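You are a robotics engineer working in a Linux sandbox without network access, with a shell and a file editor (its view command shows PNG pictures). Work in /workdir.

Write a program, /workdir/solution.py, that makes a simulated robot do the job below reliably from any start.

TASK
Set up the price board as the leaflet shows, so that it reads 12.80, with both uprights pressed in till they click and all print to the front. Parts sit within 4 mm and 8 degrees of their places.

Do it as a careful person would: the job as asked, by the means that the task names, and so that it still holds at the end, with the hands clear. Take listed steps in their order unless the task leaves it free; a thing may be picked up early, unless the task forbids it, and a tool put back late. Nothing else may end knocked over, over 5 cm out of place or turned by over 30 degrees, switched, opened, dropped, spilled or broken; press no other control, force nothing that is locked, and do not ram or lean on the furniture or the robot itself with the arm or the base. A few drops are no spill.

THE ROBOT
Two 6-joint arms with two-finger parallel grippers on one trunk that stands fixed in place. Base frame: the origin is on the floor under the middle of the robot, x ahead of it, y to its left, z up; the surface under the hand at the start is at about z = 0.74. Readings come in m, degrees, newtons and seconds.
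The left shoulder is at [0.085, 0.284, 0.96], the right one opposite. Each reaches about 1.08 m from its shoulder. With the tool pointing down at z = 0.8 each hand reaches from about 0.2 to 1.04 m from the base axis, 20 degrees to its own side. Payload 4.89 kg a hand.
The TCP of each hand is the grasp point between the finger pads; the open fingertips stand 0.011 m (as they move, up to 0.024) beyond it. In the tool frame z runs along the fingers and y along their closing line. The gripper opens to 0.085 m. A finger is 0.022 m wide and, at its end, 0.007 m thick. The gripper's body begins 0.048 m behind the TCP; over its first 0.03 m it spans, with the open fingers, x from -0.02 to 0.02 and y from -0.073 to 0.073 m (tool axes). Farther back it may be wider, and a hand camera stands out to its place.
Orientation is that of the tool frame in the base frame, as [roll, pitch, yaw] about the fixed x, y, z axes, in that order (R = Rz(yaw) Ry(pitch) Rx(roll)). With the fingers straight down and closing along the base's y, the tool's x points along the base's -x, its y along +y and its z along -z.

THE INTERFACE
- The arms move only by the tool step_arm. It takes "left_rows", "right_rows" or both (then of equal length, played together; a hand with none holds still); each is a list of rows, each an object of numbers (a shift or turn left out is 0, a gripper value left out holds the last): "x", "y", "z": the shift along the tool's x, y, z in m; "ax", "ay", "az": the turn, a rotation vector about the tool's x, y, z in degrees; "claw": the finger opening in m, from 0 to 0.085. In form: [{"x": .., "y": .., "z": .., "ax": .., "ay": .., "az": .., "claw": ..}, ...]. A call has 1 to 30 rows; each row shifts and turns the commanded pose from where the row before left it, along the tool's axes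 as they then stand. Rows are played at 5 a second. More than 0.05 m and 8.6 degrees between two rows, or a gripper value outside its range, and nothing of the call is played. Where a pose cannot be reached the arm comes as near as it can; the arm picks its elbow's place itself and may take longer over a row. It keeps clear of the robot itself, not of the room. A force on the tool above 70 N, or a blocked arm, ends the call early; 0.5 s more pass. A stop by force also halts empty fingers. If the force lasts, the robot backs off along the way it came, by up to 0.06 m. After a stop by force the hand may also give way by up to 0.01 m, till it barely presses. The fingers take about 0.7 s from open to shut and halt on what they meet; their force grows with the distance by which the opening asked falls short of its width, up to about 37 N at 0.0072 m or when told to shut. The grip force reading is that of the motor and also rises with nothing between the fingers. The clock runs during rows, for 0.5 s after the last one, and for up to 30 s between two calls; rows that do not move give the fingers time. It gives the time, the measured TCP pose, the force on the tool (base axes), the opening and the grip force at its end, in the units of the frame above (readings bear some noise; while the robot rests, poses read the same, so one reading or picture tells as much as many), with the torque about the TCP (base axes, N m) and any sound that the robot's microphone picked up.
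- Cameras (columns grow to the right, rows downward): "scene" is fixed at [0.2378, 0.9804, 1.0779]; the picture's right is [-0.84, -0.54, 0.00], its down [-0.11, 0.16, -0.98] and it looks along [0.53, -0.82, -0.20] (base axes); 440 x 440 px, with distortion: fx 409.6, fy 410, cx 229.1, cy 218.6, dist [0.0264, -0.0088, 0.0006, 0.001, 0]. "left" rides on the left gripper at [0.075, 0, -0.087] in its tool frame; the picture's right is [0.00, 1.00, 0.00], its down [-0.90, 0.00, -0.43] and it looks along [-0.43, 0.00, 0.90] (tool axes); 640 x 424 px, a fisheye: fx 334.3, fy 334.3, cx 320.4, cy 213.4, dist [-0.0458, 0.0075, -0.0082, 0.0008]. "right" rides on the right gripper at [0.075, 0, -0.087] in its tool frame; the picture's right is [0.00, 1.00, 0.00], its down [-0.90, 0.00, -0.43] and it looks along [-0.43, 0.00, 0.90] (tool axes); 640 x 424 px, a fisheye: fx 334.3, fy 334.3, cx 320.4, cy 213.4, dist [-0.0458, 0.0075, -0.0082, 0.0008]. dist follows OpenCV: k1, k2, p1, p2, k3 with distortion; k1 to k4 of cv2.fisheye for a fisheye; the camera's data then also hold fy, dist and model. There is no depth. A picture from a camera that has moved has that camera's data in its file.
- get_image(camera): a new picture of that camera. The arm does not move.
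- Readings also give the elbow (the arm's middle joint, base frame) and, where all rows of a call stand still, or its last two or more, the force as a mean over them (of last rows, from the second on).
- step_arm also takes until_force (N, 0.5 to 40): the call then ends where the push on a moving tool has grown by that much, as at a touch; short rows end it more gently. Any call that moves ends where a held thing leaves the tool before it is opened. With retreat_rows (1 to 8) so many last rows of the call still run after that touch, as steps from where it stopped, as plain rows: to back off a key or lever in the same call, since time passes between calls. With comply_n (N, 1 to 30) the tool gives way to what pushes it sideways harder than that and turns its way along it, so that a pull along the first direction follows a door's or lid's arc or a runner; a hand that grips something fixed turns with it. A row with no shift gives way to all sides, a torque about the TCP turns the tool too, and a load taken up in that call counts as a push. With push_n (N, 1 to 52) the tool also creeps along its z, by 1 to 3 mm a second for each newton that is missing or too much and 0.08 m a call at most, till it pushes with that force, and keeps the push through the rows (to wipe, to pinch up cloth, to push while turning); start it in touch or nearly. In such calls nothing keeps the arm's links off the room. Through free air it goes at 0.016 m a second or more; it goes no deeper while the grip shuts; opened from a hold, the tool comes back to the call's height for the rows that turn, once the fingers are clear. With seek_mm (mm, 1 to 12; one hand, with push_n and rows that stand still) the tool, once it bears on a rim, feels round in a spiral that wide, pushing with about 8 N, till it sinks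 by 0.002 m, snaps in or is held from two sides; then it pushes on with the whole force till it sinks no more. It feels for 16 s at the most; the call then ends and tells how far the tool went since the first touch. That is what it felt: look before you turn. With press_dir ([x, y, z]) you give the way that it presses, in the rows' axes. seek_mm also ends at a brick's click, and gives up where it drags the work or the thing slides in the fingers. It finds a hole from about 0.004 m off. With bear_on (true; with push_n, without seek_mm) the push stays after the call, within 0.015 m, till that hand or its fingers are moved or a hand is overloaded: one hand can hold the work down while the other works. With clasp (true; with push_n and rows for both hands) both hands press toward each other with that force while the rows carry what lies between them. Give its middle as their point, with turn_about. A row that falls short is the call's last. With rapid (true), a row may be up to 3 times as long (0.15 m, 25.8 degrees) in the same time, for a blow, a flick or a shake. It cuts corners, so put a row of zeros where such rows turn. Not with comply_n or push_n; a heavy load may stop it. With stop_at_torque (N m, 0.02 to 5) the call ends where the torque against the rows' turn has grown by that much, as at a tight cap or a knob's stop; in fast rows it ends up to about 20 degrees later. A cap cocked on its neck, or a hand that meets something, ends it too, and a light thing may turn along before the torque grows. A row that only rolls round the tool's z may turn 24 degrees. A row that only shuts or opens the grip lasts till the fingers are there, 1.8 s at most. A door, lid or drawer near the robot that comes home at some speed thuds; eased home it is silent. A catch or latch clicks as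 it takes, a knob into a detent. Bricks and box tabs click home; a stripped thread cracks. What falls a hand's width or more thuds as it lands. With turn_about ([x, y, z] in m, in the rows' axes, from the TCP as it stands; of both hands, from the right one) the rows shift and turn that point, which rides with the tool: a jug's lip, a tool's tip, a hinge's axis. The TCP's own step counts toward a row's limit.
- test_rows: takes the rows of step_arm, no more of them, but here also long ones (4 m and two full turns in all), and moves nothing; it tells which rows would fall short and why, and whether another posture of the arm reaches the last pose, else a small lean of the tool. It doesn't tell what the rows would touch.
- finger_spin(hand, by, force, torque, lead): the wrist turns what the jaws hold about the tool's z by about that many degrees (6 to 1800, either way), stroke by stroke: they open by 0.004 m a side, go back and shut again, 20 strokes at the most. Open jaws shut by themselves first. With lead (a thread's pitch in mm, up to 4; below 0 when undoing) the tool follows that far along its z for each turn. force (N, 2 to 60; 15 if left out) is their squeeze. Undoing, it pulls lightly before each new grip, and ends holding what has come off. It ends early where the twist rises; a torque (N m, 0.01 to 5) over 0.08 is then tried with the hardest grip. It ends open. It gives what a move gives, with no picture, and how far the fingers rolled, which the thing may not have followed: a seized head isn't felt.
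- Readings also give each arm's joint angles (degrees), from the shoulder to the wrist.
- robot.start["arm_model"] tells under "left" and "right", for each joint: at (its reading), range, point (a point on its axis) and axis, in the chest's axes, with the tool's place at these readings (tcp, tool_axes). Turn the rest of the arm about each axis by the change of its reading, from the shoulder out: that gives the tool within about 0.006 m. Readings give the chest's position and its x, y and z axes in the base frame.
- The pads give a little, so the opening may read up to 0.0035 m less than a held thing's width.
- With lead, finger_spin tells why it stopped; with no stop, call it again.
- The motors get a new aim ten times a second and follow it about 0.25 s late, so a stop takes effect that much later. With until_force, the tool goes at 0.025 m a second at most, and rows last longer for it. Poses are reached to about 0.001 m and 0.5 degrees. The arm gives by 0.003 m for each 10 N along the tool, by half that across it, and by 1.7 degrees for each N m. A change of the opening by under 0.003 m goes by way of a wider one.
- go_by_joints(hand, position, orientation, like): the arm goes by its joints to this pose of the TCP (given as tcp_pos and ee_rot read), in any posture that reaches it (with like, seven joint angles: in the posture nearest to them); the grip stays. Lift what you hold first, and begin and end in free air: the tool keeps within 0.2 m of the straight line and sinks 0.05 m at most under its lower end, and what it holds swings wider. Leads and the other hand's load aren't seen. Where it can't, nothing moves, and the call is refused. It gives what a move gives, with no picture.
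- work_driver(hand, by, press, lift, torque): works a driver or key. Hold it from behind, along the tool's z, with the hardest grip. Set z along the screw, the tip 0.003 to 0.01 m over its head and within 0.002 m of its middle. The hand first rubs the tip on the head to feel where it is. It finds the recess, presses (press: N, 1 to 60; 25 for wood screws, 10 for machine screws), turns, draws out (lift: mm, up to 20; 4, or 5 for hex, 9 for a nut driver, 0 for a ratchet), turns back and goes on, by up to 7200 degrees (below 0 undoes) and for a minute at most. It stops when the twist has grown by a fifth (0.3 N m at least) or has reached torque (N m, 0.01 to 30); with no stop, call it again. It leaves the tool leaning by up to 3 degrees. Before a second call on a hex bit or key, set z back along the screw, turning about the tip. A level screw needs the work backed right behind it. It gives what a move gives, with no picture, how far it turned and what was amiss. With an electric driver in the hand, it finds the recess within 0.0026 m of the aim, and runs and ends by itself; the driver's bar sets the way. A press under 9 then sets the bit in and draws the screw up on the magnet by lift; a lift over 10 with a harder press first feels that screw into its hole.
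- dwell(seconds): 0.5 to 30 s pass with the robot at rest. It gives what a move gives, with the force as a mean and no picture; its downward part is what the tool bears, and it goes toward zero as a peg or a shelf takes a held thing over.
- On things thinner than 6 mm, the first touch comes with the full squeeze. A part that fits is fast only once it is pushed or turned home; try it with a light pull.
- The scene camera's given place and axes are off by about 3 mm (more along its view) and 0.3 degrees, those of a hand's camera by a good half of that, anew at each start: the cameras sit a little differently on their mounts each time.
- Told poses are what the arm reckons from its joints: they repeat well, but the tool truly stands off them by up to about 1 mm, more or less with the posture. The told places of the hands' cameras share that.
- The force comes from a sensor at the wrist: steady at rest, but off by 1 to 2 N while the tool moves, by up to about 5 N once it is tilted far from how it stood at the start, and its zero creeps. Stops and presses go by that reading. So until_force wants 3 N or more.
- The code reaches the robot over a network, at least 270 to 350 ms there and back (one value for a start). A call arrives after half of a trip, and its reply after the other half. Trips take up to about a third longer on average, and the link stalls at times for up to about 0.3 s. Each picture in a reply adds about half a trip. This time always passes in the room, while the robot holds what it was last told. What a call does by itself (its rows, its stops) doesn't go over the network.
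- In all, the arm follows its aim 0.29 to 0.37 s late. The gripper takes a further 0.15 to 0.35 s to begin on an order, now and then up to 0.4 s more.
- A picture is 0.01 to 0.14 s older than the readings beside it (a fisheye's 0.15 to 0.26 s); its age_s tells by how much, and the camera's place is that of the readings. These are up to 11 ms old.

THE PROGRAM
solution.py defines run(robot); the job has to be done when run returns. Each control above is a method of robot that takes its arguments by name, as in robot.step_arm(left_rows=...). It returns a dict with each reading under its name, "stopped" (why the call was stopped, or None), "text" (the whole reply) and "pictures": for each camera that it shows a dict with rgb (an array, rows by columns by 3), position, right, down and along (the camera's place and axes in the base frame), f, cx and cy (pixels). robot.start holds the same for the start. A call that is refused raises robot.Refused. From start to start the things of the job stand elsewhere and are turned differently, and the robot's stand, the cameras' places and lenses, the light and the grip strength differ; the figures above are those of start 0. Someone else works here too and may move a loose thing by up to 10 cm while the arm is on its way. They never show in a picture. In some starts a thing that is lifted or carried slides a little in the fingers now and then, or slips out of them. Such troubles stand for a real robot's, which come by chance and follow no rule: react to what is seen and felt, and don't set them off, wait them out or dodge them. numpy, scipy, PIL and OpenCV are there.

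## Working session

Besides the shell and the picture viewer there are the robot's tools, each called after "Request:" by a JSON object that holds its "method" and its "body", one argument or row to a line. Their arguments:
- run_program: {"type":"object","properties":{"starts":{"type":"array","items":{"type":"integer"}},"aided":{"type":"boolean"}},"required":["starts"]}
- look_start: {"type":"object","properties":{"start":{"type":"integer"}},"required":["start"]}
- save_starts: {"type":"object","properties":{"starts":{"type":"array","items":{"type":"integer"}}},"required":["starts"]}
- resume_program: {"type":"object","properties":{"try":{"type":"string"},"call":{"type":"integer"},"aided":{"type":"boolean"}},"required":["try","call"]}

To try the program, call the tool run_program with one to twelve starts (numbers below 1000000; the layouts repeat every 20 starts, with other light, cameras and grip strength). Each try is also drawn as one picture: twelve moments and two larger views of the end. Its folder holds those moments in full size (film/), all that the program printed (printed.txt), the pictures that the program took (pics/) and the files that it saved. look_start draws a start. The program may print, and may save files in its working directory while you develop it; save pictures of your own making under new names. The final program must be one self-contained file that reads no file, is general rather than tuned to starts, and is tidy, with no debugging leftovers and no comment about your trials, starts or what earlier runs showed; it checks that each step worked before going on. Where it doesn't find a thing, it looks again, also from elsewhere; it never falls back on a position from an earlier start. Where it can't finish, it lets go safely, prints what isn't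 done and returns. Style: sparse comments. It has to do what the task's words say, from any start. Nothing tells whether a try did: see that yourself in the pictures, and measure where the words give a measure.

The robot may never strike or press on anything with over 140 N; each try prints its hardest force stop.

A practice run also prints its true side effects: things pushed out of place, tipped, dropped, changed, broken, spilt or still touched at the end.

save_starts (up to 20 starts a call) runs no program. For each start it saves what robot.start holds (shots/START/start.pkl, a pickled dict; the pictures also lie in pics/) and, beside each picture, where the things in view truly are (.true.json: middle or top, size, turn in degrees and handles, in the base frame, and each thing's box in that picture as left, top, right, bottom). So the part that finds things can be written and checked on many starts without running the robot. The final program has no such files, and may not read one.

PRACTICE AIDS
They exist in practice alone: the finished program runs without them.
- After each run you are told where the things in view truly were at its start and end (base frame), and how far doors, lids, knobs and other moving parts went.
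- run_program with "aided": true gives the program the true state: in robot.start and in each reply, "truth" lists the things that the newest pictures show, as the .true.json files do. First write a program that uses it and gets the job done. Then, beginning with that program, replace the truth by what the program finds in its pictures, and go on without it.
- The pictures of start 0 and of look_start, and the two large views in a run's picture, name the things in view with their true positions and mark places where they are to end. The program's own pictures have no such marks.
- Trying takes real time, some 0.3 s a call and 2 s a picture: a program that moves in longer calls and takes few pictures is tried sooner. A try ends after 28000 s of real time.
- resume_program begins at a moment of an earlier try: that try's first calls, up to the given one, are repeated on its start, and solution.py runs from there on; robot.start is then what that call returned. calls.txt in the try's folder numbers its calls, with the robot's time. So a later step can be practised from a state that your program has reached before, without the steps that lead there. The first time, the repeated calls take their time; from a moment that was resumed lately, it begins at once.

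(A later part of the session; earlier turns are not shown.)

```bash
cd /workdir && cat src/f_table.py src/g_base.py
```

```text
# ---------------------------------------------------------------- the table and what stands on it

FACING = -90.0
ALL_YAWS, RACK_YAWS = np.arange(0, 360, 3.0), np.arange(FACING - 40, FACING + 41, 2.0)
ON_TABLE = (5, 5, 0.3, 0.05, 0.05, 2)
CAMERA_PLAY = (0.7, 0.15)
WRIST_RADIUS = 0.062
RAIL_HOME = (0, -108, 8)


class Thing:
    """Something whose pose is kept relative to what carries it: a rack, the base, a hand, or None."""

    def __init__(self, name, shape, carrier=None, offset=None):
        self.name, self.shape, self.carrier, self.offset = name, shape, carrier, offset
        self.lost = self.fallen = False
        self.marks = list(MARKS.get(shape, ()))
        self.sightings = None

    @property
    def pose(self):
        return self.offset if self.carrier is None else self.carrier.pose @ self.offset

    @pose.setter
    def pose(self, pose):
        self.offset = pose if self.carrier is None else inv(self.carrier.pose) @ pose

    def pass_to(self, carrier):
        pose, self.carrier = self.pose, carrier
        self.pose = pose

    def credit(self, body, views):
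        """How well a body that was fitted to these views stands for this part; 0 if it doesn't."""
        printed = self.shape not in MARKS and self.sightings is None
        scores = [likeness(mark, view, body.pose) for mark in self.marks * printed for view in views]
        shown = max((score for score in scores if score is not None), default=0.4)
        sure = body.match >= 0.42 and shown > 0.3 and body.seen >= (6 if shown > 0.6 else 15)
        return body.seen * body.match * (0.5 + shown) * sure


class Table:
    """Where things are, as last seen, and how to get about between them."""

    def __init__(self, rig):
        self.rig = rig
        self.z = 0.74
        self.edge = None
        self.doubts = []
        self.base, self.rail = Thing('base', BASE), Thing('top rail', RAIL)
        self.figure_rack, self.frame_rack = Thing('figure rack', FIGURE_RACK), Thing('frame rack', FRAME_RACK)
        self.tiles = [Thing('figure tile', TILE, self.figure_rack, at(*place, 10)) for place in RACK_PLACES[:6]]
        self.star = Thing('star', STAR, self.figure_rack, at(*RACK_PLACES[7], 10))
        self.unit = Thing('unit tile', UNIT, self.figure_rack, at(*RACK_PLACES[8], 10))
        self.uprights = [Thing('upright', UPRIGHT, self.frame_rack, at(x, 107, 10)) for x in (-50, 50)]
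        self.name_panel = Thing('name panel', NAME_PANEL, self.frame_rack, at(0, 30, 8))
        self.offer_panel = Thing('offer panel', OFFER_PANEL, self.frame_rack, at(0, -45, 8))
        self.things = [self.base, self.figure_rack, self.frame_rack, self.rail, self.star, self.unit, self.name_panel,
                       self.offer_panel] + self.tiles + self.uprights
        self.patterns = {self.base: (BASE_PATTERN, ALL_YAWS, 0.5), self.rail: (RAIL_PATTERN, ALL_YAWS[:60], 0.5),
                         self.frame_rack: (FRAME_RACK_PATTERN, RACK_YAWS, 0.4),
                         self.figure_rack: (FIGURE_RACK_PATTERN, RACK_YAWS, 0.3)}

    def on(self, carrier):
        return [t for t in self.things if t.carrier is carrier]

    def known(self):
        return [t for t in self.things
                if not t.lost and t.offset is not None and getattr(t.carrier, 'offset', True) is not None]

    def solids(self, but=()):
        return [(t.pose, t.shape) for t in self.known() if t not in but]

    def middle(self):
        """The spot between the racks where the board is built."""
        y = (self.figure_rack.pose[1, 3] + self.frame_rack.pose[1, 3]) / 2
        return np.array([max(self.edge + 0.15, 0.66), y, self.z])

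    def holds(self, points):
        """Which points are over the part of the table that the hands can work on."""
        return (points[..., 0] > self.edge - 0.01) & (points[..., 0] < 1.2) & (np.abs(points[..., 1] - self.middle()[1]) < 0.62)

    def survey(self):
        rig = self.rig
        views = [rig.look(hand, rig.robot.start['pictures'][hand.name]) for hand in rig.hands]
        for eye_x, aim_x, eye_y, aim_y in ((0.42, 0.76, 0.3, 0.25), (0.66, 1.05, 0.2, 0.12), (0.52, 0.7, 0.2, 0.0),
                                           (0.64, 1.0, 0.45, 0.5)):
            goals = {hand: rig.viewpoint(hand, (eye_x, hand.side * eye_y, 1.16), (aim_x, hand.side * aim_y, self.z))
                     for hand in rig.hands}
            rig.move({hand: [shift(z=max(1.04 - hand.aim[2, 3], 0)) @ hand.aim, goal] for hand, goal in goals.items()})
            views += [rig.look(hand) for hand in rig.hands]
            if len(views) >= 6 and all(self.find(t, views) for t in (self.base, self.frame_rack, self.figure_rack)):
                self.edge = self.find_edge(views)
                if self.find(self.rail, views):
                    return
        raise Trouble('not every part was found')

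    def find_edge(self, views):
        """The x of the table's front edge, between the racks."""
        racks = np.array([self.figure_rack.pose[:3, 3], self.frame_rack.pose[:3, 3]])
        sure = racks[:, 0].min() - 0.14
        xs, ys = np.arange(sure - 0.2, sure + 0.03, 0.002), racks[:, 1].mean() + np.linspace(-0.25, 0.25, 26)
        pale = colour_at(views, self.z, 'pale', np.stack(np.meshgrid(xs, ys, [self.z], indexing='ij'), -1)[:, :, 0])
        share = (pale > 0.5).mean(1)
        rise = share[8:] - share[:-8]
        if rise.max() < 0.3:
            return sure
        return min(sure, xs[4:-4][rise > 0.9 * rise.max()].max())

    def laden(self, thing):
        """A rack's shape with the parts that stand in it."""
        shape = Shape().add(thing.shape, (0, 0, 0))
        for part in self.on(thing) if thing is not self.base else ():
            shape.add(part.shape, part.offset[:3, 3] / MM)
        return shape

    def measure(self, views, bodies, camera_play=CAMERA_PLAY, rounds=3):
        """Fits the bodies of a {thing: body} dict; whatever else is known may hide them. Nothing is stored."""
        racks = (self.figure_rack, self.frame_rack)
        rest = [(t.pose, t.shape) for t in self.known()
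                if t not in bodies and not (t.carrier in racks and t.carrier in bodies)]
        views = [copy.copy(view) for view in views]
        for view in views:
            view.screens = view.screens + rest
        fit(views, list(bodies.values()), camera_play if len(views) > 1 else (0, 0), rounds)
        return views

    def floor(self, thing, pose):
        on_rack = thing is self.rail and np.all(np.abs(apply(inv(self.frame_rack.pose), pose[:3, 3])[:2]) < 0.14)
        return self.z + RAIL_HOME[2] * MM * on_rack

    def find(self, thing, views, near=None):
        """Searches the pictures for something that lies on the table."""
        pattern, yaws, least = self.patterns[thing]
        best, found = 0.0, None
        for score, pose in search(views, self.z, pattern, yaws, near, count=4 if thing is self.rail else 1):
            stray = thing is self.rail and (pose[0, 3] < self.edge
                                            or BASE.distance(apply(inv(self.base.pose), pose[:3, 3])) < 0.005)
            if score > least and not stray:
                pose[2, 3] = self.floor(thing, pose)
                body = Body(self.laden(thing), pose, ON_TABLE, reach=10)
                self.measure(views, {thing: body})
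                if body.match > 0.38 and score + body.match > best:
                    best, found = score + body.match, body.pose
        if found is not None:
            thing.pose = found
        return found is not None

    def confirm(self, thing, views):
        """Refines the pose of something that lies on the table, if it is still where it was."""
        body = Body(self.laden(thing), thing.pose, ON_TABLE, inv(thing.pose) @ shift(*apply(thing.pose, thing.shape.middle)))
        self.measure(views, {thing: body})
        if body.match > 0.55 and body.seen >= 15:
            thing.pose = body.pose
            return True
        return False

    def overlook(self, hand, point, bearings=(0,), height=0.36):
        """A picture of this point from above, or None if the hand can't get there."""
        for back, bearing in itertools.product((0.18, 0.3, 0.42), bearings):
            eye = point + turn(z=bearing)[:3, :3] @ (-back, 0, height)
            way = self.route(hand, self.rig.viewpoint(hand, eye, point, bearing))
            if way:
                self.rig.go(hand, *way)
                return self.rig.look(hand)
        return None

    def locate(self, thing, hand):
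        """Looks for the thing round where it was last seen, then from other sides and farther off."""
        views = []
        for bearing, height in ((0, 0.36), (-35, 0.36), (35, 0.36), (0, 0.46)):
            views += filter(None, [self.overlook(hand, thing.pose[:3, 3], (bearing, 0), height)])
            if views and self.find(thing, views, thing.pose[:3, 3] if len(views) < 3 else None):
                return
        raise Trouble(f'the {thing.name} was not found again')

    def room(self, hand, pose, joints=None, width=None, but=(), arms=True, sagging=False):
        """How far the gripper, its load and the wrist are from the table, the things and the other arm."""
        load, other = self.on(hand), self.rig.other(hand)
        moving = [(pose, gripper_shape(max(hand.width, hand.claw) if width is None else width))]
        moving += [(pose @ t.offset, t.shape) for t in load if t not in but]
        moving += [(shift(z=-sag(pose, T, shape)) @ T, shape) for T, shape in moving[1:] if sagging]
        solids = self.solids(but=load + list(but)) + self.doubts + [(self.figure_rack.pose, LEAFLET_ZONE)]
        solids += [(other.pose, gripper_shape(other.width))] * arms
        points = np.vstack([apply(T, shape.skin) for T, shape in moving])
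        gaps = [points[:, 2].min() - self.z] + [gap(*a, *b) for a in moving for b in solids]
        if arms:
            other_wrist = other.wrist(other.joints)
            gaps.append(cdist(points, other_wrist).min() - WRIST_RADIUS)
        if joints is not None:
            wrist = hand.wrist(joints)
            near = [wrist[:, 2].min() - self.z] + [shape.distance(apply(inv(T), wrist)).min() for T, shape in solids]
            near += [cdist(wrist, other_wrist).min() - WRIST_RADIUS] if arms else []
            gaps.append(min(near) - WRIST_RADIUS)
        return min(gaps)

    def passable(self, hand, poses, need, **options):
        """Whether the hand gets along these poses with this much room."""
        if self.room(hand, poses[0], **options) < need:
            return False
        joints = hand.reaches(poses[0])
        states = joints is not None and hand.follow(poses, joints, 0.03)
        return bool(states) and all(self.room(hand, *state, **options) >= need for state in states)

    def route(self, hand, goal):
        """The lowest clear way to the goal: up, across and down. None if there is none."""
        joints = hand.reaches(goal)
        if joints is None:
            return None
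        rooms = self.room(hand, hand.aim, hand.joints), self.room(hand, goal, joints)
        if rooms[1] < 0.003:
            return None
        tight = min(0.008, *rooms) - 0.003
        low = min(hand.aim[2, 3], goal[2, 3])
        heights = np.arange(low, max(low + 0.1, 1.22), 0.04)
        for ample, lean, height, flip in lattice((True, False), (0, 0.8), heights, (False, True)):
            first, last = (shift(*max(height - T[2, 3], 0) * np.array([-lean * (T[0, 3] > 0.85), 0, 1])) @ T
                           for T in (hand.aim, goal))
            across = [shift(*(first[:3, 3] + last[:3, 3]) / 2) @ DOWN] * flip + [last]
            wide, joints = 0.028 if ample else 0.012, hand.joints
            if min(self.room(hand, T, sagging=ample) for T in [first] + across) < wide:
                continue
            for poses, need in (([first], tight), (across, wide), ([goal], tight)):
                states = hand.follow(poses, joints, 0.035)
                if not states or any(self.room(hand, *state, sagging=ample and need == wide) < need for state in states):
                    break
                joints = states[-1][1]
            else:
                return [first] + across + [goal]
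        return None

    def travel(self, hand, goal, claw=None):
        if claw is not None:
            hand.claw = claw
        way = self.route(hand, goal)
        if not way:
            raise Trouble(f'no clear way for the {hand.name} hand')
        if self.rig.go(hand, *way) or apart(hand.pose, goal)[0] > 0.012:
            self.rig.go(hand, at(z=50) @ hand.aim)
            raise Trouble(f'the {hand.name} hand was stopped on its way')

    def arrange(self, goals):
        """Takes both hands, open, to these poses; the one whose way is clear goes first."""
        for hand in sorted(goals, key=lambda hand: self.route(hand, goals[hand]) is None):
            self.travel(hand, goals[hand], OPEN)

    def parking(self, hand):
        return shift(0.5, self.middle()[1] + 0.42 * hand.side, 1.1) @ DOWN

    def park(self, hand):
        if apart(hand.aim, self.parking(hand))[0] > 0.02:
            self.travel(hand, self.parking(hand))


# ---------------------------------------------------------------- bringing the base to the front, facing the robot

BASE_HALF = (0.135, 0.065)


def floor_gap(places, obstacles):
    """For the base at each (x, y, yaw), its distance from the nearest of the (pose, half sizes) rectangles."""
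    def outline(half):
        return np.array(frame_points(*half) + lattice(*zip(half, np.negative(half)))) @ [1, 1j]

    def distance(z, half):
        over = np.stack([np.abs(z.real), np.abs(z.imag)], -1) - half
        return (np.linalg.norm(np.maximum(over, 0), axis=-1) + np.minimum(over.max(-1), 0)).min(-1)

    places = np.asarray(places, float)
    middle, spin = places[..., :1] + 1j * places[..., 1:2], np.exp(1j * places[..., 2:] * DEG)
    least = np.full(places.shape[:-1], np.inf)
    for T, half in obstacles:
        other, other_spin = T[0, 3] + 1j * T[1, 3], np.exp(1j * yaw_of(T) * DEG)
        least = np.minimum(least, distance((middle + spin * outline(BASE_HALF) - other) / other_spin, half))
        least = np.minimum(least, distance((other + other_spin * outline(half) - middle) / spin, BASE_HALF))
    return least


class BaseMover:
    """The base is too heavy to lift by one hand, so it is dragged, and turned with the open fingers astride its strip."""

    def __init__(self, table):
        self.table, self.rig, self.base = table, table.rig, table.base
        self.x = table.middle()[0]

    def obstacles(self, rail=True):
        t = self.table
        return [(t.figure_rack.pose, (0.11, 0.14)), (t.frame_rack.pose, (0.14, 0.145))] \
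            + [(t.rail.pose, (0.128, 0.012))] * rail

    def places(self, xs, yaw):
        ys = np.arange(self.table.frame_rack.pose[1, 3], self.table.figure_rack.pose[1, 3], 0.01)
        return np.array(list(itertools.product(xs, ys, [yaw])))

    def stand(self):
        places = self.places([self.x], FACING)
        gaps = floor_gap(places, self.obstacles(rail=False))
        return places[gaps.argmax()], gaps.max()

    def in_place(self):
        (x, y, _), gap = self.stand()
        now = flat(self.base.pose)
        return abs(wrap(now[2] - FACING)) < 6 and -0.02 < now[0] - x < 0.025 and abs(now[1] - y) < 0.03 \
            and floor_gap(now, self.obstacles()) > min(gap - 0.01, 0.018)

    def plan(self, rail=True):
        """The next move's target (x, y, yaw), and the least clearance on the whole way to the stand."""
        now, (stand, _), obstacles = flat(self.base.pose), self.stand(), self.obstacles(rail)

        def cost(gaps):
            return 20 * np.maximum(0.022 - gaps, 0) + 100 * np.maximum(0.008 - gaps, 0)

        def slide(A, B):
            A, B = np.broadcast_arrays(A, B)
            gaps = floor_gap(np.linspace(A, B, 9), obstacles)
            slack = np.maximum(0.022 - gaps[0], 0) * np.linspace(1, 0, 9).reshape((9,) + (1,) * (A.ndim - 1))
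            return (gaps + slack).min(0), np.linalg.norm((B - A)[..., :2], axis=-1)

        goal, swing, least = np.r_[stand[:2], now[2]], wrap(FACING - now[2]), np.inf
        if abs(swing) >= 6:
            spots = np.vstack([now, self.places(np.arange(self.table.edge + 0.085, 0.8, 0.02), now[2])])
            spots = spots[spots[:, 0] < 0.8]
            swings = [s for s in (swing, swing - 360, swing + 360) if abs(s) < 210]
            gaps = np.array([floor_gap(np.linspace(spots, spots + (0, 0, s), 19), obstacles).min(0) for s in swings])
            ways = [np.linalg.norm(spots[:, :2] - p[:2], axis=1) for p in (now, stand)]
            costs = cost(gaps) + ways[0] + ways[1] + 0.12 * (ways[0] > 0) + 0.05 * (ways[1] > 0.015)
            k, i = np.unravel_index(costs.argmin(), costs.shape)
            goal, least = spots[i], gaps[k, i]
            least = min(least, slide(np.r_[goal[:2], FACING], stand)[0])
            if ways[0][i] == 0:
                return now + (0, 0, swings[k]), least
        vias = np.vstack([goal, self.places(np.arange(self.x, now[0] + 0.03, 0.03), now[2])[::2]])
        (gap_1, way_1), (gap_2, way_2) = slide(now, vias), slide(vias, goal)
        gaps = np.minimum(gap_1, gap_2)
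        i = np.argmin(cost(gaps) + way_1 + way_2 + 0.05 * (way_2 > 0) + 9 * (way_1 < 0.008))
        return vias[i], min(least, gaps[i])

    def rail_in_the_way(self):
        return self.plan()[1] < min(self.plan(rail=False)[1], 0.02) - 0.004 \
            or floor_gap(self.stand()[0], self.obstacles()) < min(self.stand()[1], 0.02) - 0.004

    def drag_grips(self, goal):
        """(cost, tool pose in the base's frame, width) of holds on the strip and on the sockets."""
        way = apply(inv(self.base.pose), np.r_[goal[:2], self.table.z])[:2]
        way /= np.linalg.norm(way)
        holds = [(x, STRIP_Y, 0, 0.018) for x in (0, -50, 50, -105, 105)]
        holds += [(x, SOCKET_Y, yaw, width) for x in (-SOCKET_X, SOCKET_X) for yaw, width in ((0, 0.03), (90, 0.036))]
        for (x, y, yaw, width), flip, tilt in itertools.product(holds, (0, 180), (0, -15, 15, -30, 30, -42, 42)):
            tips = at(x, y, PLATE_TOP + 2.5 + 11 * abs(np.sin(tilt * DEG))) @ turn(z=yaw + flip) @ DOWN @ turn(y=tilt)
            lever = abs(x * way[1] - y * way[0])
            yield lever / 40 + (x * way[0] + y * way[1] < -60) + abs(tilt) / 40, tips @ shift(z=-tip_depth(width)), width + 0.024

    def fork_grips(self, goal):
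        side = np.sign(goal[2] - yaw_of(self.base.pose))
        for flip in (0, 180):
            yield 0, at(0, STRIP_Y, 27.5) @ turn(z=flip - 90 - 33 * side) @ DOWN, OPEN

    def choose(self, grips, goal):
        """The best hand and grip that can take the base to the goal, with the tool's poses on the way."""
        now = flat(self.base.pose)
        count = 2 + int(max(np.linalg.norm(goal[:2] - now[:2]) / 0.02, abs(goal[2] - now[2]) / 5))
        path = [planar(*place, self.table.z) for place in np.linspace(now, goal, count)]
        options = [(cost + 0.2 * (self.base.pose @ grip)[0, 0] - hand.side * (self.base.pose @ grip)[1, 3], hand, grip, claw)
                   for (cost, grip, claw), hand in itertools.product(grips, self.rig.hands)]
        for _, hand, grip, claw in sorted(options, key=lambda option: option[0]):
            poses = [shift(z=0.05) @ path[0] @ grip] + [T @ grip for T in path]
            joints = hand.reaches(poses[0])
            states = joints is not None and hand.follow(poses + [shift(z=0.05) @ poses[-1]], joints)
            if states and all(self.table.room(hand, *state, claw, but=[self.base], arms=False) > 0.002 for state in states[::2]):
                return hand, grip, claw, path
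        return None

    def step(self):
        """One drag or turn."""
        table, rig, base = self.table, self.rig, self.base
        now, goal = flat(base.pose), self.plan()[0]
        turning = abs(goal[2] - now[2]) > 1
        for share in (1, 0.6, 0.3):
            part = now + (goal - now) * share + (0, 0, np.sign(goal[2] - now[2]) * 8 * turning)
            choice = self.choose(list((self.fork_grips if turning else self.drag_grips)(part)), part)
            if choice:
                break
        else:
            raise Trouble('the base is out of reach')
        hand, grip, claw, path = choice
        table.park(rig.other(hand))
        planned = base.pose
        table.travel(hand, shift(z=0.05) @ planned @ grip, claw)
        if not table.confirm(base, [rig.look(hand)]):
            table.locate(base, hand)
        off, twisted = apart(planned, base.pose)
        if off > 0.008 or twisted > 3 or apart(hand.aim, shift(z=0.05) @ planned @ grip)[0] > 0.01:
            return
        path = [T @ inv(planned) @ base.pose for T in path]
        rig.go(hand, shift(z=0.03) @ base.pose @ grip)
        if not rig.go(hand, base.pose @ grip, until_force=6):
            if not turning:
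                rig.grip(hand, 0.0)
            rig.play({hand: [T @ grip for T in path[1:] + path[-1:] * 2]})
            if turning:
                rig.go(hand, hand.aim @ turn(z=5 * np.sign(goal[2] - now[2])))
            else:
                rig.grip(hand, claw)
            base.pose = planar(*flat(hand.pose @ inv(grip)), table.z) @ turn(z=-2 * np.sign(goal[2] - now[2]) * turning)
        rig.go(hand, shift(z=0.05) @ hand.aim)
        if not table.confirm(base, [rig.look(hand)]):
            table.locate(base, hand)
```

```bash
cd /workdir && cat src/h_find.py src/i_hold.py
```

```text
# ---------------------------------------------------------------- finding a part that has fallen

class Finder:
    """Takes pictures of the table before a part is lifted, and finds the part by what has changed in them."""

    def __init__(self, table):
        self.table, self.rig = table, table.rig
        self.before, self.vacated = [], None

    def tour(self):
        views, middle = [], self.table.middle()
        for eye, aim, yaw in (((0.1, 0.38), (0.1, 0.1), -90), ((-0.22, 0.18), (0.08, 0.14), 0)):
            self.table.arrange({hand: self.rig.viewpoint(hand, middle + (eye[0], eye[1] * hand.side, 0.44),
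                                                         middle + (aim[0], aim[1] * hand.side, 0), yaw * hand.side)
                                for hand in self.rig.hands})
            views += [self.rig.look(hand) for hand in self.rig.hands]
        return views

    def remember(self, part):
        table = self.table
        self.before = self.tour()
        for thing in (table.base, table.figure_rack, table.frame_rack, table.rail):
            if thing.carrier is None and not thing.fallen and not table.confirm(thing, self.before):
                if not table.find(thing, self.before):
                    table.locate(thing, self.rig.left if thing is table.figure_rack else self.rig.right)
        self.vacated = part.pose, part.shape

    def close_views(self, point):
        """Three pictures of this point from near, from different sides."""
        table, views, bearings = self.table, [], []
        hand = self.rig.left if point[1] > table.middle()[1] else self.rig.right
        for rise, bearing in lattice((55, 75), np.array((0, -80, 80, -40, 40, -125, 125)) * hand.side):
            eye = point + turn(y=rise, z=bearing)[:3, :3] @ (-0.22, 0, 0)
            hidden = any(shape.hides(apply(inv(T), eye), apply(inv(T), [point + 0.004 * UP]))[0] for T, shape in table.solids())
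            if hidden or (rise, bearing // 60) in bearings:
                continue
            way = table.route(hand, self.rig.viewpoint(hand, eye, point, bearing if abs(bearing) < 90 else bearing / 1.4))
            if way and not self.rig.go(hand, *way):
                views.append(self.rig.look(hand))
                bearings.append((rise, bearing // 60))
                if len(views) == 3:
                    break
        return views

    def rough_poses(self, part, views, likely):
        """The region score, and the poses that suit it best."""
        table, shape = self.table, part.shape
        probes = [Probe(view, table.solids()) for view in views]
        changes = [change_map(probe, before, table.z, self.vacated) for probe, before in zip(probes, self.before)]
        region, above = region_scorer(probes, changes, shape), support_scorer([], shape, table.z)
        starts = np.vstack([fallen_poses(probes, changes, shape, table.z, table.holds), likely])
        return region, climb(lambda poses: region(poses) + 0.002 * above(poses), starts, (8, 8, 8, 8, 8, 8), shape.middle, 60)[1]

    def pin_down(self, part, views, region, poses):
        """The body that best suits the near pictures, starting from these poses."""
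        table, shape = self.table, part.shape
        near = [solid for solid in table.solids() if gap(poses[0], shape, *solid) < FAR]
        edges, support = edge_scorer([Probe(view, table.solids()) for view in views], shape), support_scorer(near, shape, table.z)
        starts = np.vstack([poses, scatter(np.repeat(poses, 1500 // len(poses), axis=0), 4, shape.middle, np.random.default_rng(0))])
        poses = climb(lambda P: edges(P) + 10 * region(P) + 1.5 * support(P), starts, 2.5, shape.middle, 30, 12)[1]
        body = Body(shape, poses[0], (2, 2, 2, 2, 2, 2), shift(*shape.middle), reach=4)
        return body, table.measure(views, {part: body})

    def seek(self, part, likely=()):
        """Finds the part. Near where it stood, or near one of the likely poses, it is taken to be turned as there."""
        table, shape = self.table, part.shape
        likely = [self.vacated[0], *likely]
        table.doubts = [(pose, shape) for pose in likely]
        views = self.tour()
        region, poses = self.rough_poses(part, views, likely)
        spots, groups = carry(poses, shape.middle[None])[:, 0], []
        while len(poses):
            near = np.linalg.norm(spots - spots[0], axis=1) < 0.05
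            groups += [poses[near]] * int(table.holds(spots[0]))
            poses, spots = poses[~near], spots[~near]
        back = Body(shape, likely[0], (1,) * 6, reach=3)
        table.measure(views, {part: back})
        groups.insert(0 if back.match > 0.6 else 2, likely[0][None])
        groups[3:3] = [pose[None] for pose in likely[1:2]]
        for group in groups[:6]:
            table.doubts = [(pose, shape) for pose in likely + [group[0]]]
            views = self.close_views(apply(group[0], shape.middle))
            if len(views) > 1:
                body, views = self.pin_down(part, views, region, group)
                if body.match > 0.6 and body.seen > 20:
                    break
        else:
            raise Trouble(f'the {part.name} fell and was not found again')
        part.pose, part.lost, part.fallen, table.doubts = body.pose, False, True, []
        part.sightings = [(view, body.pose) for view in views]
        for pose, way in lattice(likely, turnings(shape)):
            if np.all(np.less(apart(body.pose @ way, pose), (0.035, 12))):
                part.pose, part.sightings = body.pose @ way, None


# ---------------------------------------------------------------- taking parts up and passing them between the hands

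STANDOFF = 65
HANDOVER_COST = 4


@dataclasses.dataclass
class Grip:
    """The tool's pose in a part's frame. `feels`: the fingertips end at the far face and feel for what is under it."""
    pose: np.ndarray
    width: float
    cost: float
    feels: bool


@functools.lru_cache(None)
def grips(shape):
    """All the ways to pinch one of the shape's boxes."""
    found, axes = [], np.eye(3)
    pad = np.array(lattice(np.linspace(-10, 10, 11), np.linspace(-35, -1, 18))) * MM
    for box, (a, u, v), side, tilt in lattice(shape.boxes, itertools.permutations(range(3)), (1, -1), (0, -15, 15, -30, 30, -48, 48)):
        size, middle = box[1] - box[0], box.mean(0)
        if size[a] > 0.076:
            continue
        along = side * axes[v] * np.cos(tilt * DEG) + axes[u] * np.sin(tilt * DEG)
        frame = np.c_[np.cross(axes[a], along), axes[a], along]
        points, corner = pad @ frame[:, ::2].T, 0.011 * abs(np.sin(tilt * DEG))
        depths = {0.031 + corner / 2, 0.024, 0.018, 0.011, min(size[v] - 0.5 * MM, 0.018)}
        for depth, offset in lattice(sorted(depths), np.array((0, -12, 12, -24, 24, -45, 45, -80, 80)) * MM):
            tip = side * axes[v] * (depth - corner - size[v] / 2)
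            inside = np.abs(tip + points)[:, v] < size[v] / 2
            if abs(offset) > max(size[u] / 2 - 0.006, 0) or not inside.any():
                continue
            tip[u] = offset - points[inside, u].mean()
            touch = np.all(np.abs(tip + points) <= size / 2, axis=1)
            pose = shift(*middle + tip - along * tip_depth(size[a]))
            pose[:3, :3] = frame
            if touch.any() and points[touch].dot(along).max() > -0.02 \
                    and gripper_shape(size[a] + 0.006).nearest(apply(inv(pose), shape.skin)) > 0.002:
                lever = np.linalg.norm(middle + tip + points[touch].mean(0) - shape.middle)
                cost = size[a] / 0.03 + lever / 0.025 + (lever / 0.07) ** 2 + 3 * (1 - np.sqrt(touch.mean())) + abs(tilt) / 90
                found += [Grip(pose @ turn(z=flip), size[a], cost, abs(depth - size[v]) < 0.002) for flip in (0, 180)]
    return found


def strain(hand, tools):
    """How awkward these poses of the tool are for this arm: least when it points down, its camera outward or back."""
    x, z = tools[..., :3, 0], tools[..., :3, 2]
    return 3 * (1 + z[..., 2]) + 2 * np.maximum(hand.side * z[..., 1], 0) + 2 * np.maximum(-z[..., 0], 0) \
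        + 0.8 * np.abs(z[..., 1]) + 0.3 * (1 + x[..., 0]) ** 2 - 0.1 * hand.side * x[..., 1]


def compatible(first, second):
    """Whether two hands can hold a part with these grips, and come and go."""
    shapes = [gripper_shape(min(grip.width + 0.014, OPEN)) for grip in (first, second)]
    return all(gap(first.pose @ at(z=-a), shapes[0], second.pose @ at(z=-b), shapes[1]) > 0.003
               for a, b in ((0, 0), (0, 20), (20, 0), (0, 45), (45, 0)))


class Handler:
    def __init__(self, table, finder):
        self.table, self.rig, self.finder = table, table.rig, finder

    def holder(self, part):
        return part.carrier if part.carrier in self.rig.hands else None

    def hold_on(self, part):
        return Grip(inv(part.offset), part.carrier.holds, 0, False)

    def lose(self, part):
        """After a slip: the part's place is unknown, and the hands go up."""
        part.pass_to(None)
        part.lost = True
        for hand in self.rig.hands:
            hand.holds = 0.0
        self.rig.move({hand: [at(z=50) @ hand.aim] for hand in self.rig.hands})

    def opening(self, hand, part, grip):
        """The finger opening with which the hand can get to this grip and lift the part; None if it can't."""
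        tool = part.pose @ grip.pose @ at(z=-1.5 * grip.feels)
        path = [tool, tool @ at(z=-STANDOFF), tool, at(z=45) @ tool]
        for width in np.minimum(grip.width + np.array((0.022, 0.012, 0.007)), OPEN):
            if self.table.passable(hand, path, 0.0015, width=width, but=[part], arms=False):
                return width
        return None

    def choose(self, part, merit):
        """The best (hand, grip, opening) to take the part with; `merit(hand, grip)` gives (cost, check) for its use."""
        options = []
        for hand, grip in lattice(self.rig.hands, grips(part.shape)):
            tool = part.pose @ grip.pose
            if tool[2, 2] < -0.3:
                cost = grip.cost + strain(hand, tool) + 4 * max(hand.side * (self.table.middle()[1] - tool[1, 3]), 0)
                extra, check = merit(hand, grip)
                options.append((cost + HANDOVER_COST, hand, grip, None))
                if extra < HANDOVER_COST:
                    options.append((cost + extra, hand, grip, check))
        for _, hand, grip, check in sorted(options, key=lambda option: option[0]):
            opening = self.opening(hand, part, grip)
            if opening and (check is None or check()):
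                return hand, grip, opening
        raise Trouble(f'the {part.name} lies where it cannot be gripped')

    def close_on(self, hand, part, grip):
        """From the standoff: goes in and grips. Backs off again and tells False if that fails."""
        rig, opening = self.rig, hand.claw
        tool = part.pose @ grip.pose
        rig.go(hand, tool @ at(z=5 - STANDOFF) @ hand.lag(), settle=1)
        growth = (tip_depth(grip.width) - tip_depth(opening)) / MM
        goal = tool @ at(z=(growth + 4) * grip.feels)
        touched = rig.go(hand, goal @ hand.lag(), step=0.005, until_force=7)
        if not touched or (inv(tool) @ hand.pose)[2, 3] > -0.004:
            if grip.feels or touched:
                rig.go(hand, hand.aim @ at(z=-growth - 0.2), settle=1)
            rig.grip(hand, 0.0)
            if abs(hand.width - grip.width) < max(0.0025, 0.1 * grip.width) and hand.width > 0.0015:
                return True
            rig.grip(hand, opening)
        rig.go(hand, hand.aim @ at(z=-STANDOFF), step=0.02)
        return False

    def take(self, part, merit, prepare=None):
        """One try at taking the part from where it stands or lies."""
        table, rig = self.table, self.rig
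        hand, grip, opening = self.choose(part, merit)
        if not (prepare and prepare(hand, grip)):
            table.park(rig.other(hand))
        planned, source = part.pose, part.carrier or part
        table.travel(hand, planned @ grip.pose @ at(z=-STANDOFF), opening)
        if not table.confirm(source, [rig.look(hand)]) and not part.fallen:
            table.locate(source, hand)
        if apart(planned, part.pose)[0] > 0.008:
            return
        if apart(hand.aim, part.pose @ grip.pose)[0] > 0.08:
            table.travel(hand, part.pose @ grip.pose @ at(z=-STANDOFF), opening)
        if self.close_on(hand, part, grip):
            part.carrier, part.offset, hand.holds = hand, inv(grip.pose), hand.width
            for _ in range(4):
                if rig.go(hand, at(z=42) @ hand.aim, step=0.012) or table.room(hand, hand.aim, arms=False) > 0.004:
                    break
        else:
            part.pass_to(None)
            part.lost = True

    def release(self, part, carrier):
        hand = part.carrier
        part.pass_to(carrier)
        claw, hand.holds = min(hand.holds + 0.014, OPEN), 0.0
        self.rig.grip(hand, claw)
        self.rig.go(hand, hand.aim @ at(z=-STANDOFF), step=0.015)

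    def lay(self, part, pose):
        """Lowers the held part at this pose till it touches, and lets go."""
        hand = part.carrier
        self.table.travel(hand, at(z=50) @ pose @ inv(part.offset))
        self.rig.go(hand, at(z=-60) @ hand.aim, step=0.005, until_force=6)
        self.release(part, None)

    def measure_part(self, part, views, poses=(), others=(), trust=1.1):
        """Fits the part from these poses, or as held and perhaps slid, with the other things' bodies.
        Stores the poses and gives the views if it was made out."""
        play, pivot, results = (2,) * 6, np.eye(4), []
        if self.holder(part):
            play, pivot = (3, 1, 3, 0.7, 3, 0.7), inv(part.offset)
            probes = [Probe(view, self.table.solids(but=[part])) for view in views]
            poses = [part.pose, slide_search(probes, part.shape, part.pose, pivot)]
        for pose in poses:
            bodies = {thing: copy.copy(body) for thing, body in dict(others).items()}
            bodies[part] = Body(part.shape, pose, play, pivot, reach=6)
            fitted = self.table.measure(views, bodies)
            results.append((part.credit(bodies[part], fitted) * (1 if results else trust), bodies, fitted))
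        credit, bodies, fitted = max(results, key=lambda result: result[0])
        if not credit or any(body.match < 0.42 for body in bodies.values()):
            return None
        for thing, body in bodies.items():
            thing.pose = body.pose
        return fitted

    def meet(self, part, visits):
        """Holds the part out and brings the other hand near it. A visit is (cost, pose in the part's frame, opening).
        Returns the index of the one that was made."""
        table, rig, giver = self.table, self.rig, part.carrier
        taker, held = rig.other(giver), inv(part.offset)
        turns = np.tile(np.eye(4), (4000, 1, 1))
        turns[:, :3, :3] = Rotation.from_quat(np.random.default_rng(0).normal(size=(4000, 4))).as_matrix()
        options = []
        for index, (cost, pose, _) in enumerate(visits):
            costs = cost + strain(giver, turns @ held) + strain(taker, turns @ pose)
            options += [(costs[k] + 8 * z + abs(y), index, shift(*table.middle() + (x, y, z)) @ turns[k] @ shift(*-part.shape.middle))
                        for k in np.argsort(costs)[:5] for x, y, z in lattice((0.1, 0.18), (0,), (0.15, 0.24, 0.33))]
        table.park(taker)
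        for _, index, place in sorted(options, key=lambda option: option[0])[:400]:
            _, pose, opening = visits[index]
            joints = giver.reaches(place @ held)
            if joints is None or not table.passable(giver, [place @ held, place @ held @ at(z=-STANDOFF)], 0.03):
                continue
            with giver.supposing(place @ held, joints):
                path = [place @ pose @ at(z=-back) for back in (0, STANDOFF)]
                taker.claw = opening
                way = table.passable(taker, path, 0.002, width=opening, but=[part]) and table.route(taker, path[1])
            if way and table.route(giver, place @ held):
                table.travel(giver, place @ held)
                rig.go(taker, *way)
                return index
        raise Trouble(f'the hands cannot meet with the {part.name}')

    def sight_held(self, part):
        """Measures the part that is held out, with both cameras."""
        views = self.measure_part(part, [self.rig.look(hand) for hand in self.rig.hands])
        if views and part.sightings is not None:
            part.sightings += [(view, part.pose) for view in views]

    def recognise(self, part):
        """Settles which way a part is turned if its sightings tell. Else gives the turnings to be looked at."""
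        if part.sightings is None:
            return []
        ways = turnings(part.shape)
        scores = [[likeness(mark, view, pose @ way) for mark in part.marks for view, pose in part.sightings] for way in ways]
        best = np.array([max((s for s in row if s is not None), default=-1) for row in scores])
        if best.max() > max(0.5, np.sort(best)[-2] + 0.15):
            part.offset, part.sightings = part.offset @ ways[best.argmax()], None
            return []
        return [way for way, score in zip(ways, best) if score < 0] or ways

    def inspect(self, part):
        """Shows the held part to the other hand's camera till it is known which way it is turned."""
        viewer, held = self.rig.other(part.carrier), self.hold_on(part)
        for lap in range(5):
            ways = self.recognise(part)
            if not ways:
                return
            visits = []
            for way, mark, lean, bearing in lattice(ways, part.marks, (20, 45), np.arange(0, 360, 45) + 20 * lap):
                points, normal = apply(way, mark.points[::7]), way[:3, :3] @ mark.normal
                frame = shift(*points.mean(0)) @ twist(np.r_[0, 0, 0, Rotation.align_vectors([-normal], [UP])[0].as_rotvec()])
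                camera = frame @ turn(z=bearing) @ turn(x=lean) @ shift(z=-0.15)
                hidden = gripper_shape(held.width).hides(apply(inv(held.pose), camera[:3, 3]), apply(inv(held.pose), points))
                if hidden.mean() < 0.35:
                    visits += [(lean / 30 + 4 * hidden.mean() + 2 * np.random.rand() * bool(lap),
                                camera @ turn(z=roll) @ inv(viewer.mount), OPEN) for roll in (0, 90, 180, 270)]
            self.meet(part, visits)
            self.sight_held(part)
        if self.recognise(part):
            raise Trouble(f'it cannot be seen which way the {part.name} is turned')

    def hand_over(self, part, merit):
        """Passes the part to the other hand: into a grip that serves, else into one from which that can be had."""
        rig, giver, held = self.rig, part.carrier, self.hold_on(part)
        taker = rig.other(giver)

        def serving(hand):
            options = sorted(((*merit(hand, grip), grip) for grip in grips(part.shape)), key=lambda o: o[0] + o[2].cost)
            return ((cost + grip.cost, grip) for cost, check, grip in options if cost < HANDOVER_COST and check())

        offers = list(itertools.islice(((cost, grip) for cost, grip in serving(taker) if compatible(held, grip)), 16))
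        if not offers:
            goals = [grip for _, grip in itertools.islice(serving(giver), 8)]
            offers = ((grip.cost, grip) for grip in sorted(grips(part.shape), key=lambda grip: grip.cost)
                      if compatible(held, grip) and any(compatible(grip, goal) for goal in goals))
            offers = list(itertools.islice(offers, 30))
        grip = offers[self.meet(part, [(cost, grip.pose, min(grip.width + 0.016, OPEN)) for cost, grip in offers])][1]
        planned = part.pose
        self.sight_held(part)
        if apart(planned, part.pose)[0] > 0.003 and not compatible(self.hold_on(part), grip):
            return
        if self.close_on(taker, part, grip):
            claw, giver.holds = min(giver.holds + 0.012, OPEN), 0.0
            part.carrier, part.offset, taker.holds = taker, inv(grip.pose), taker.width
            rig.grip(giver, claw)
            rig.go(giver, giver.aim @ at(z=-STANDOFF), step=0.015)
```

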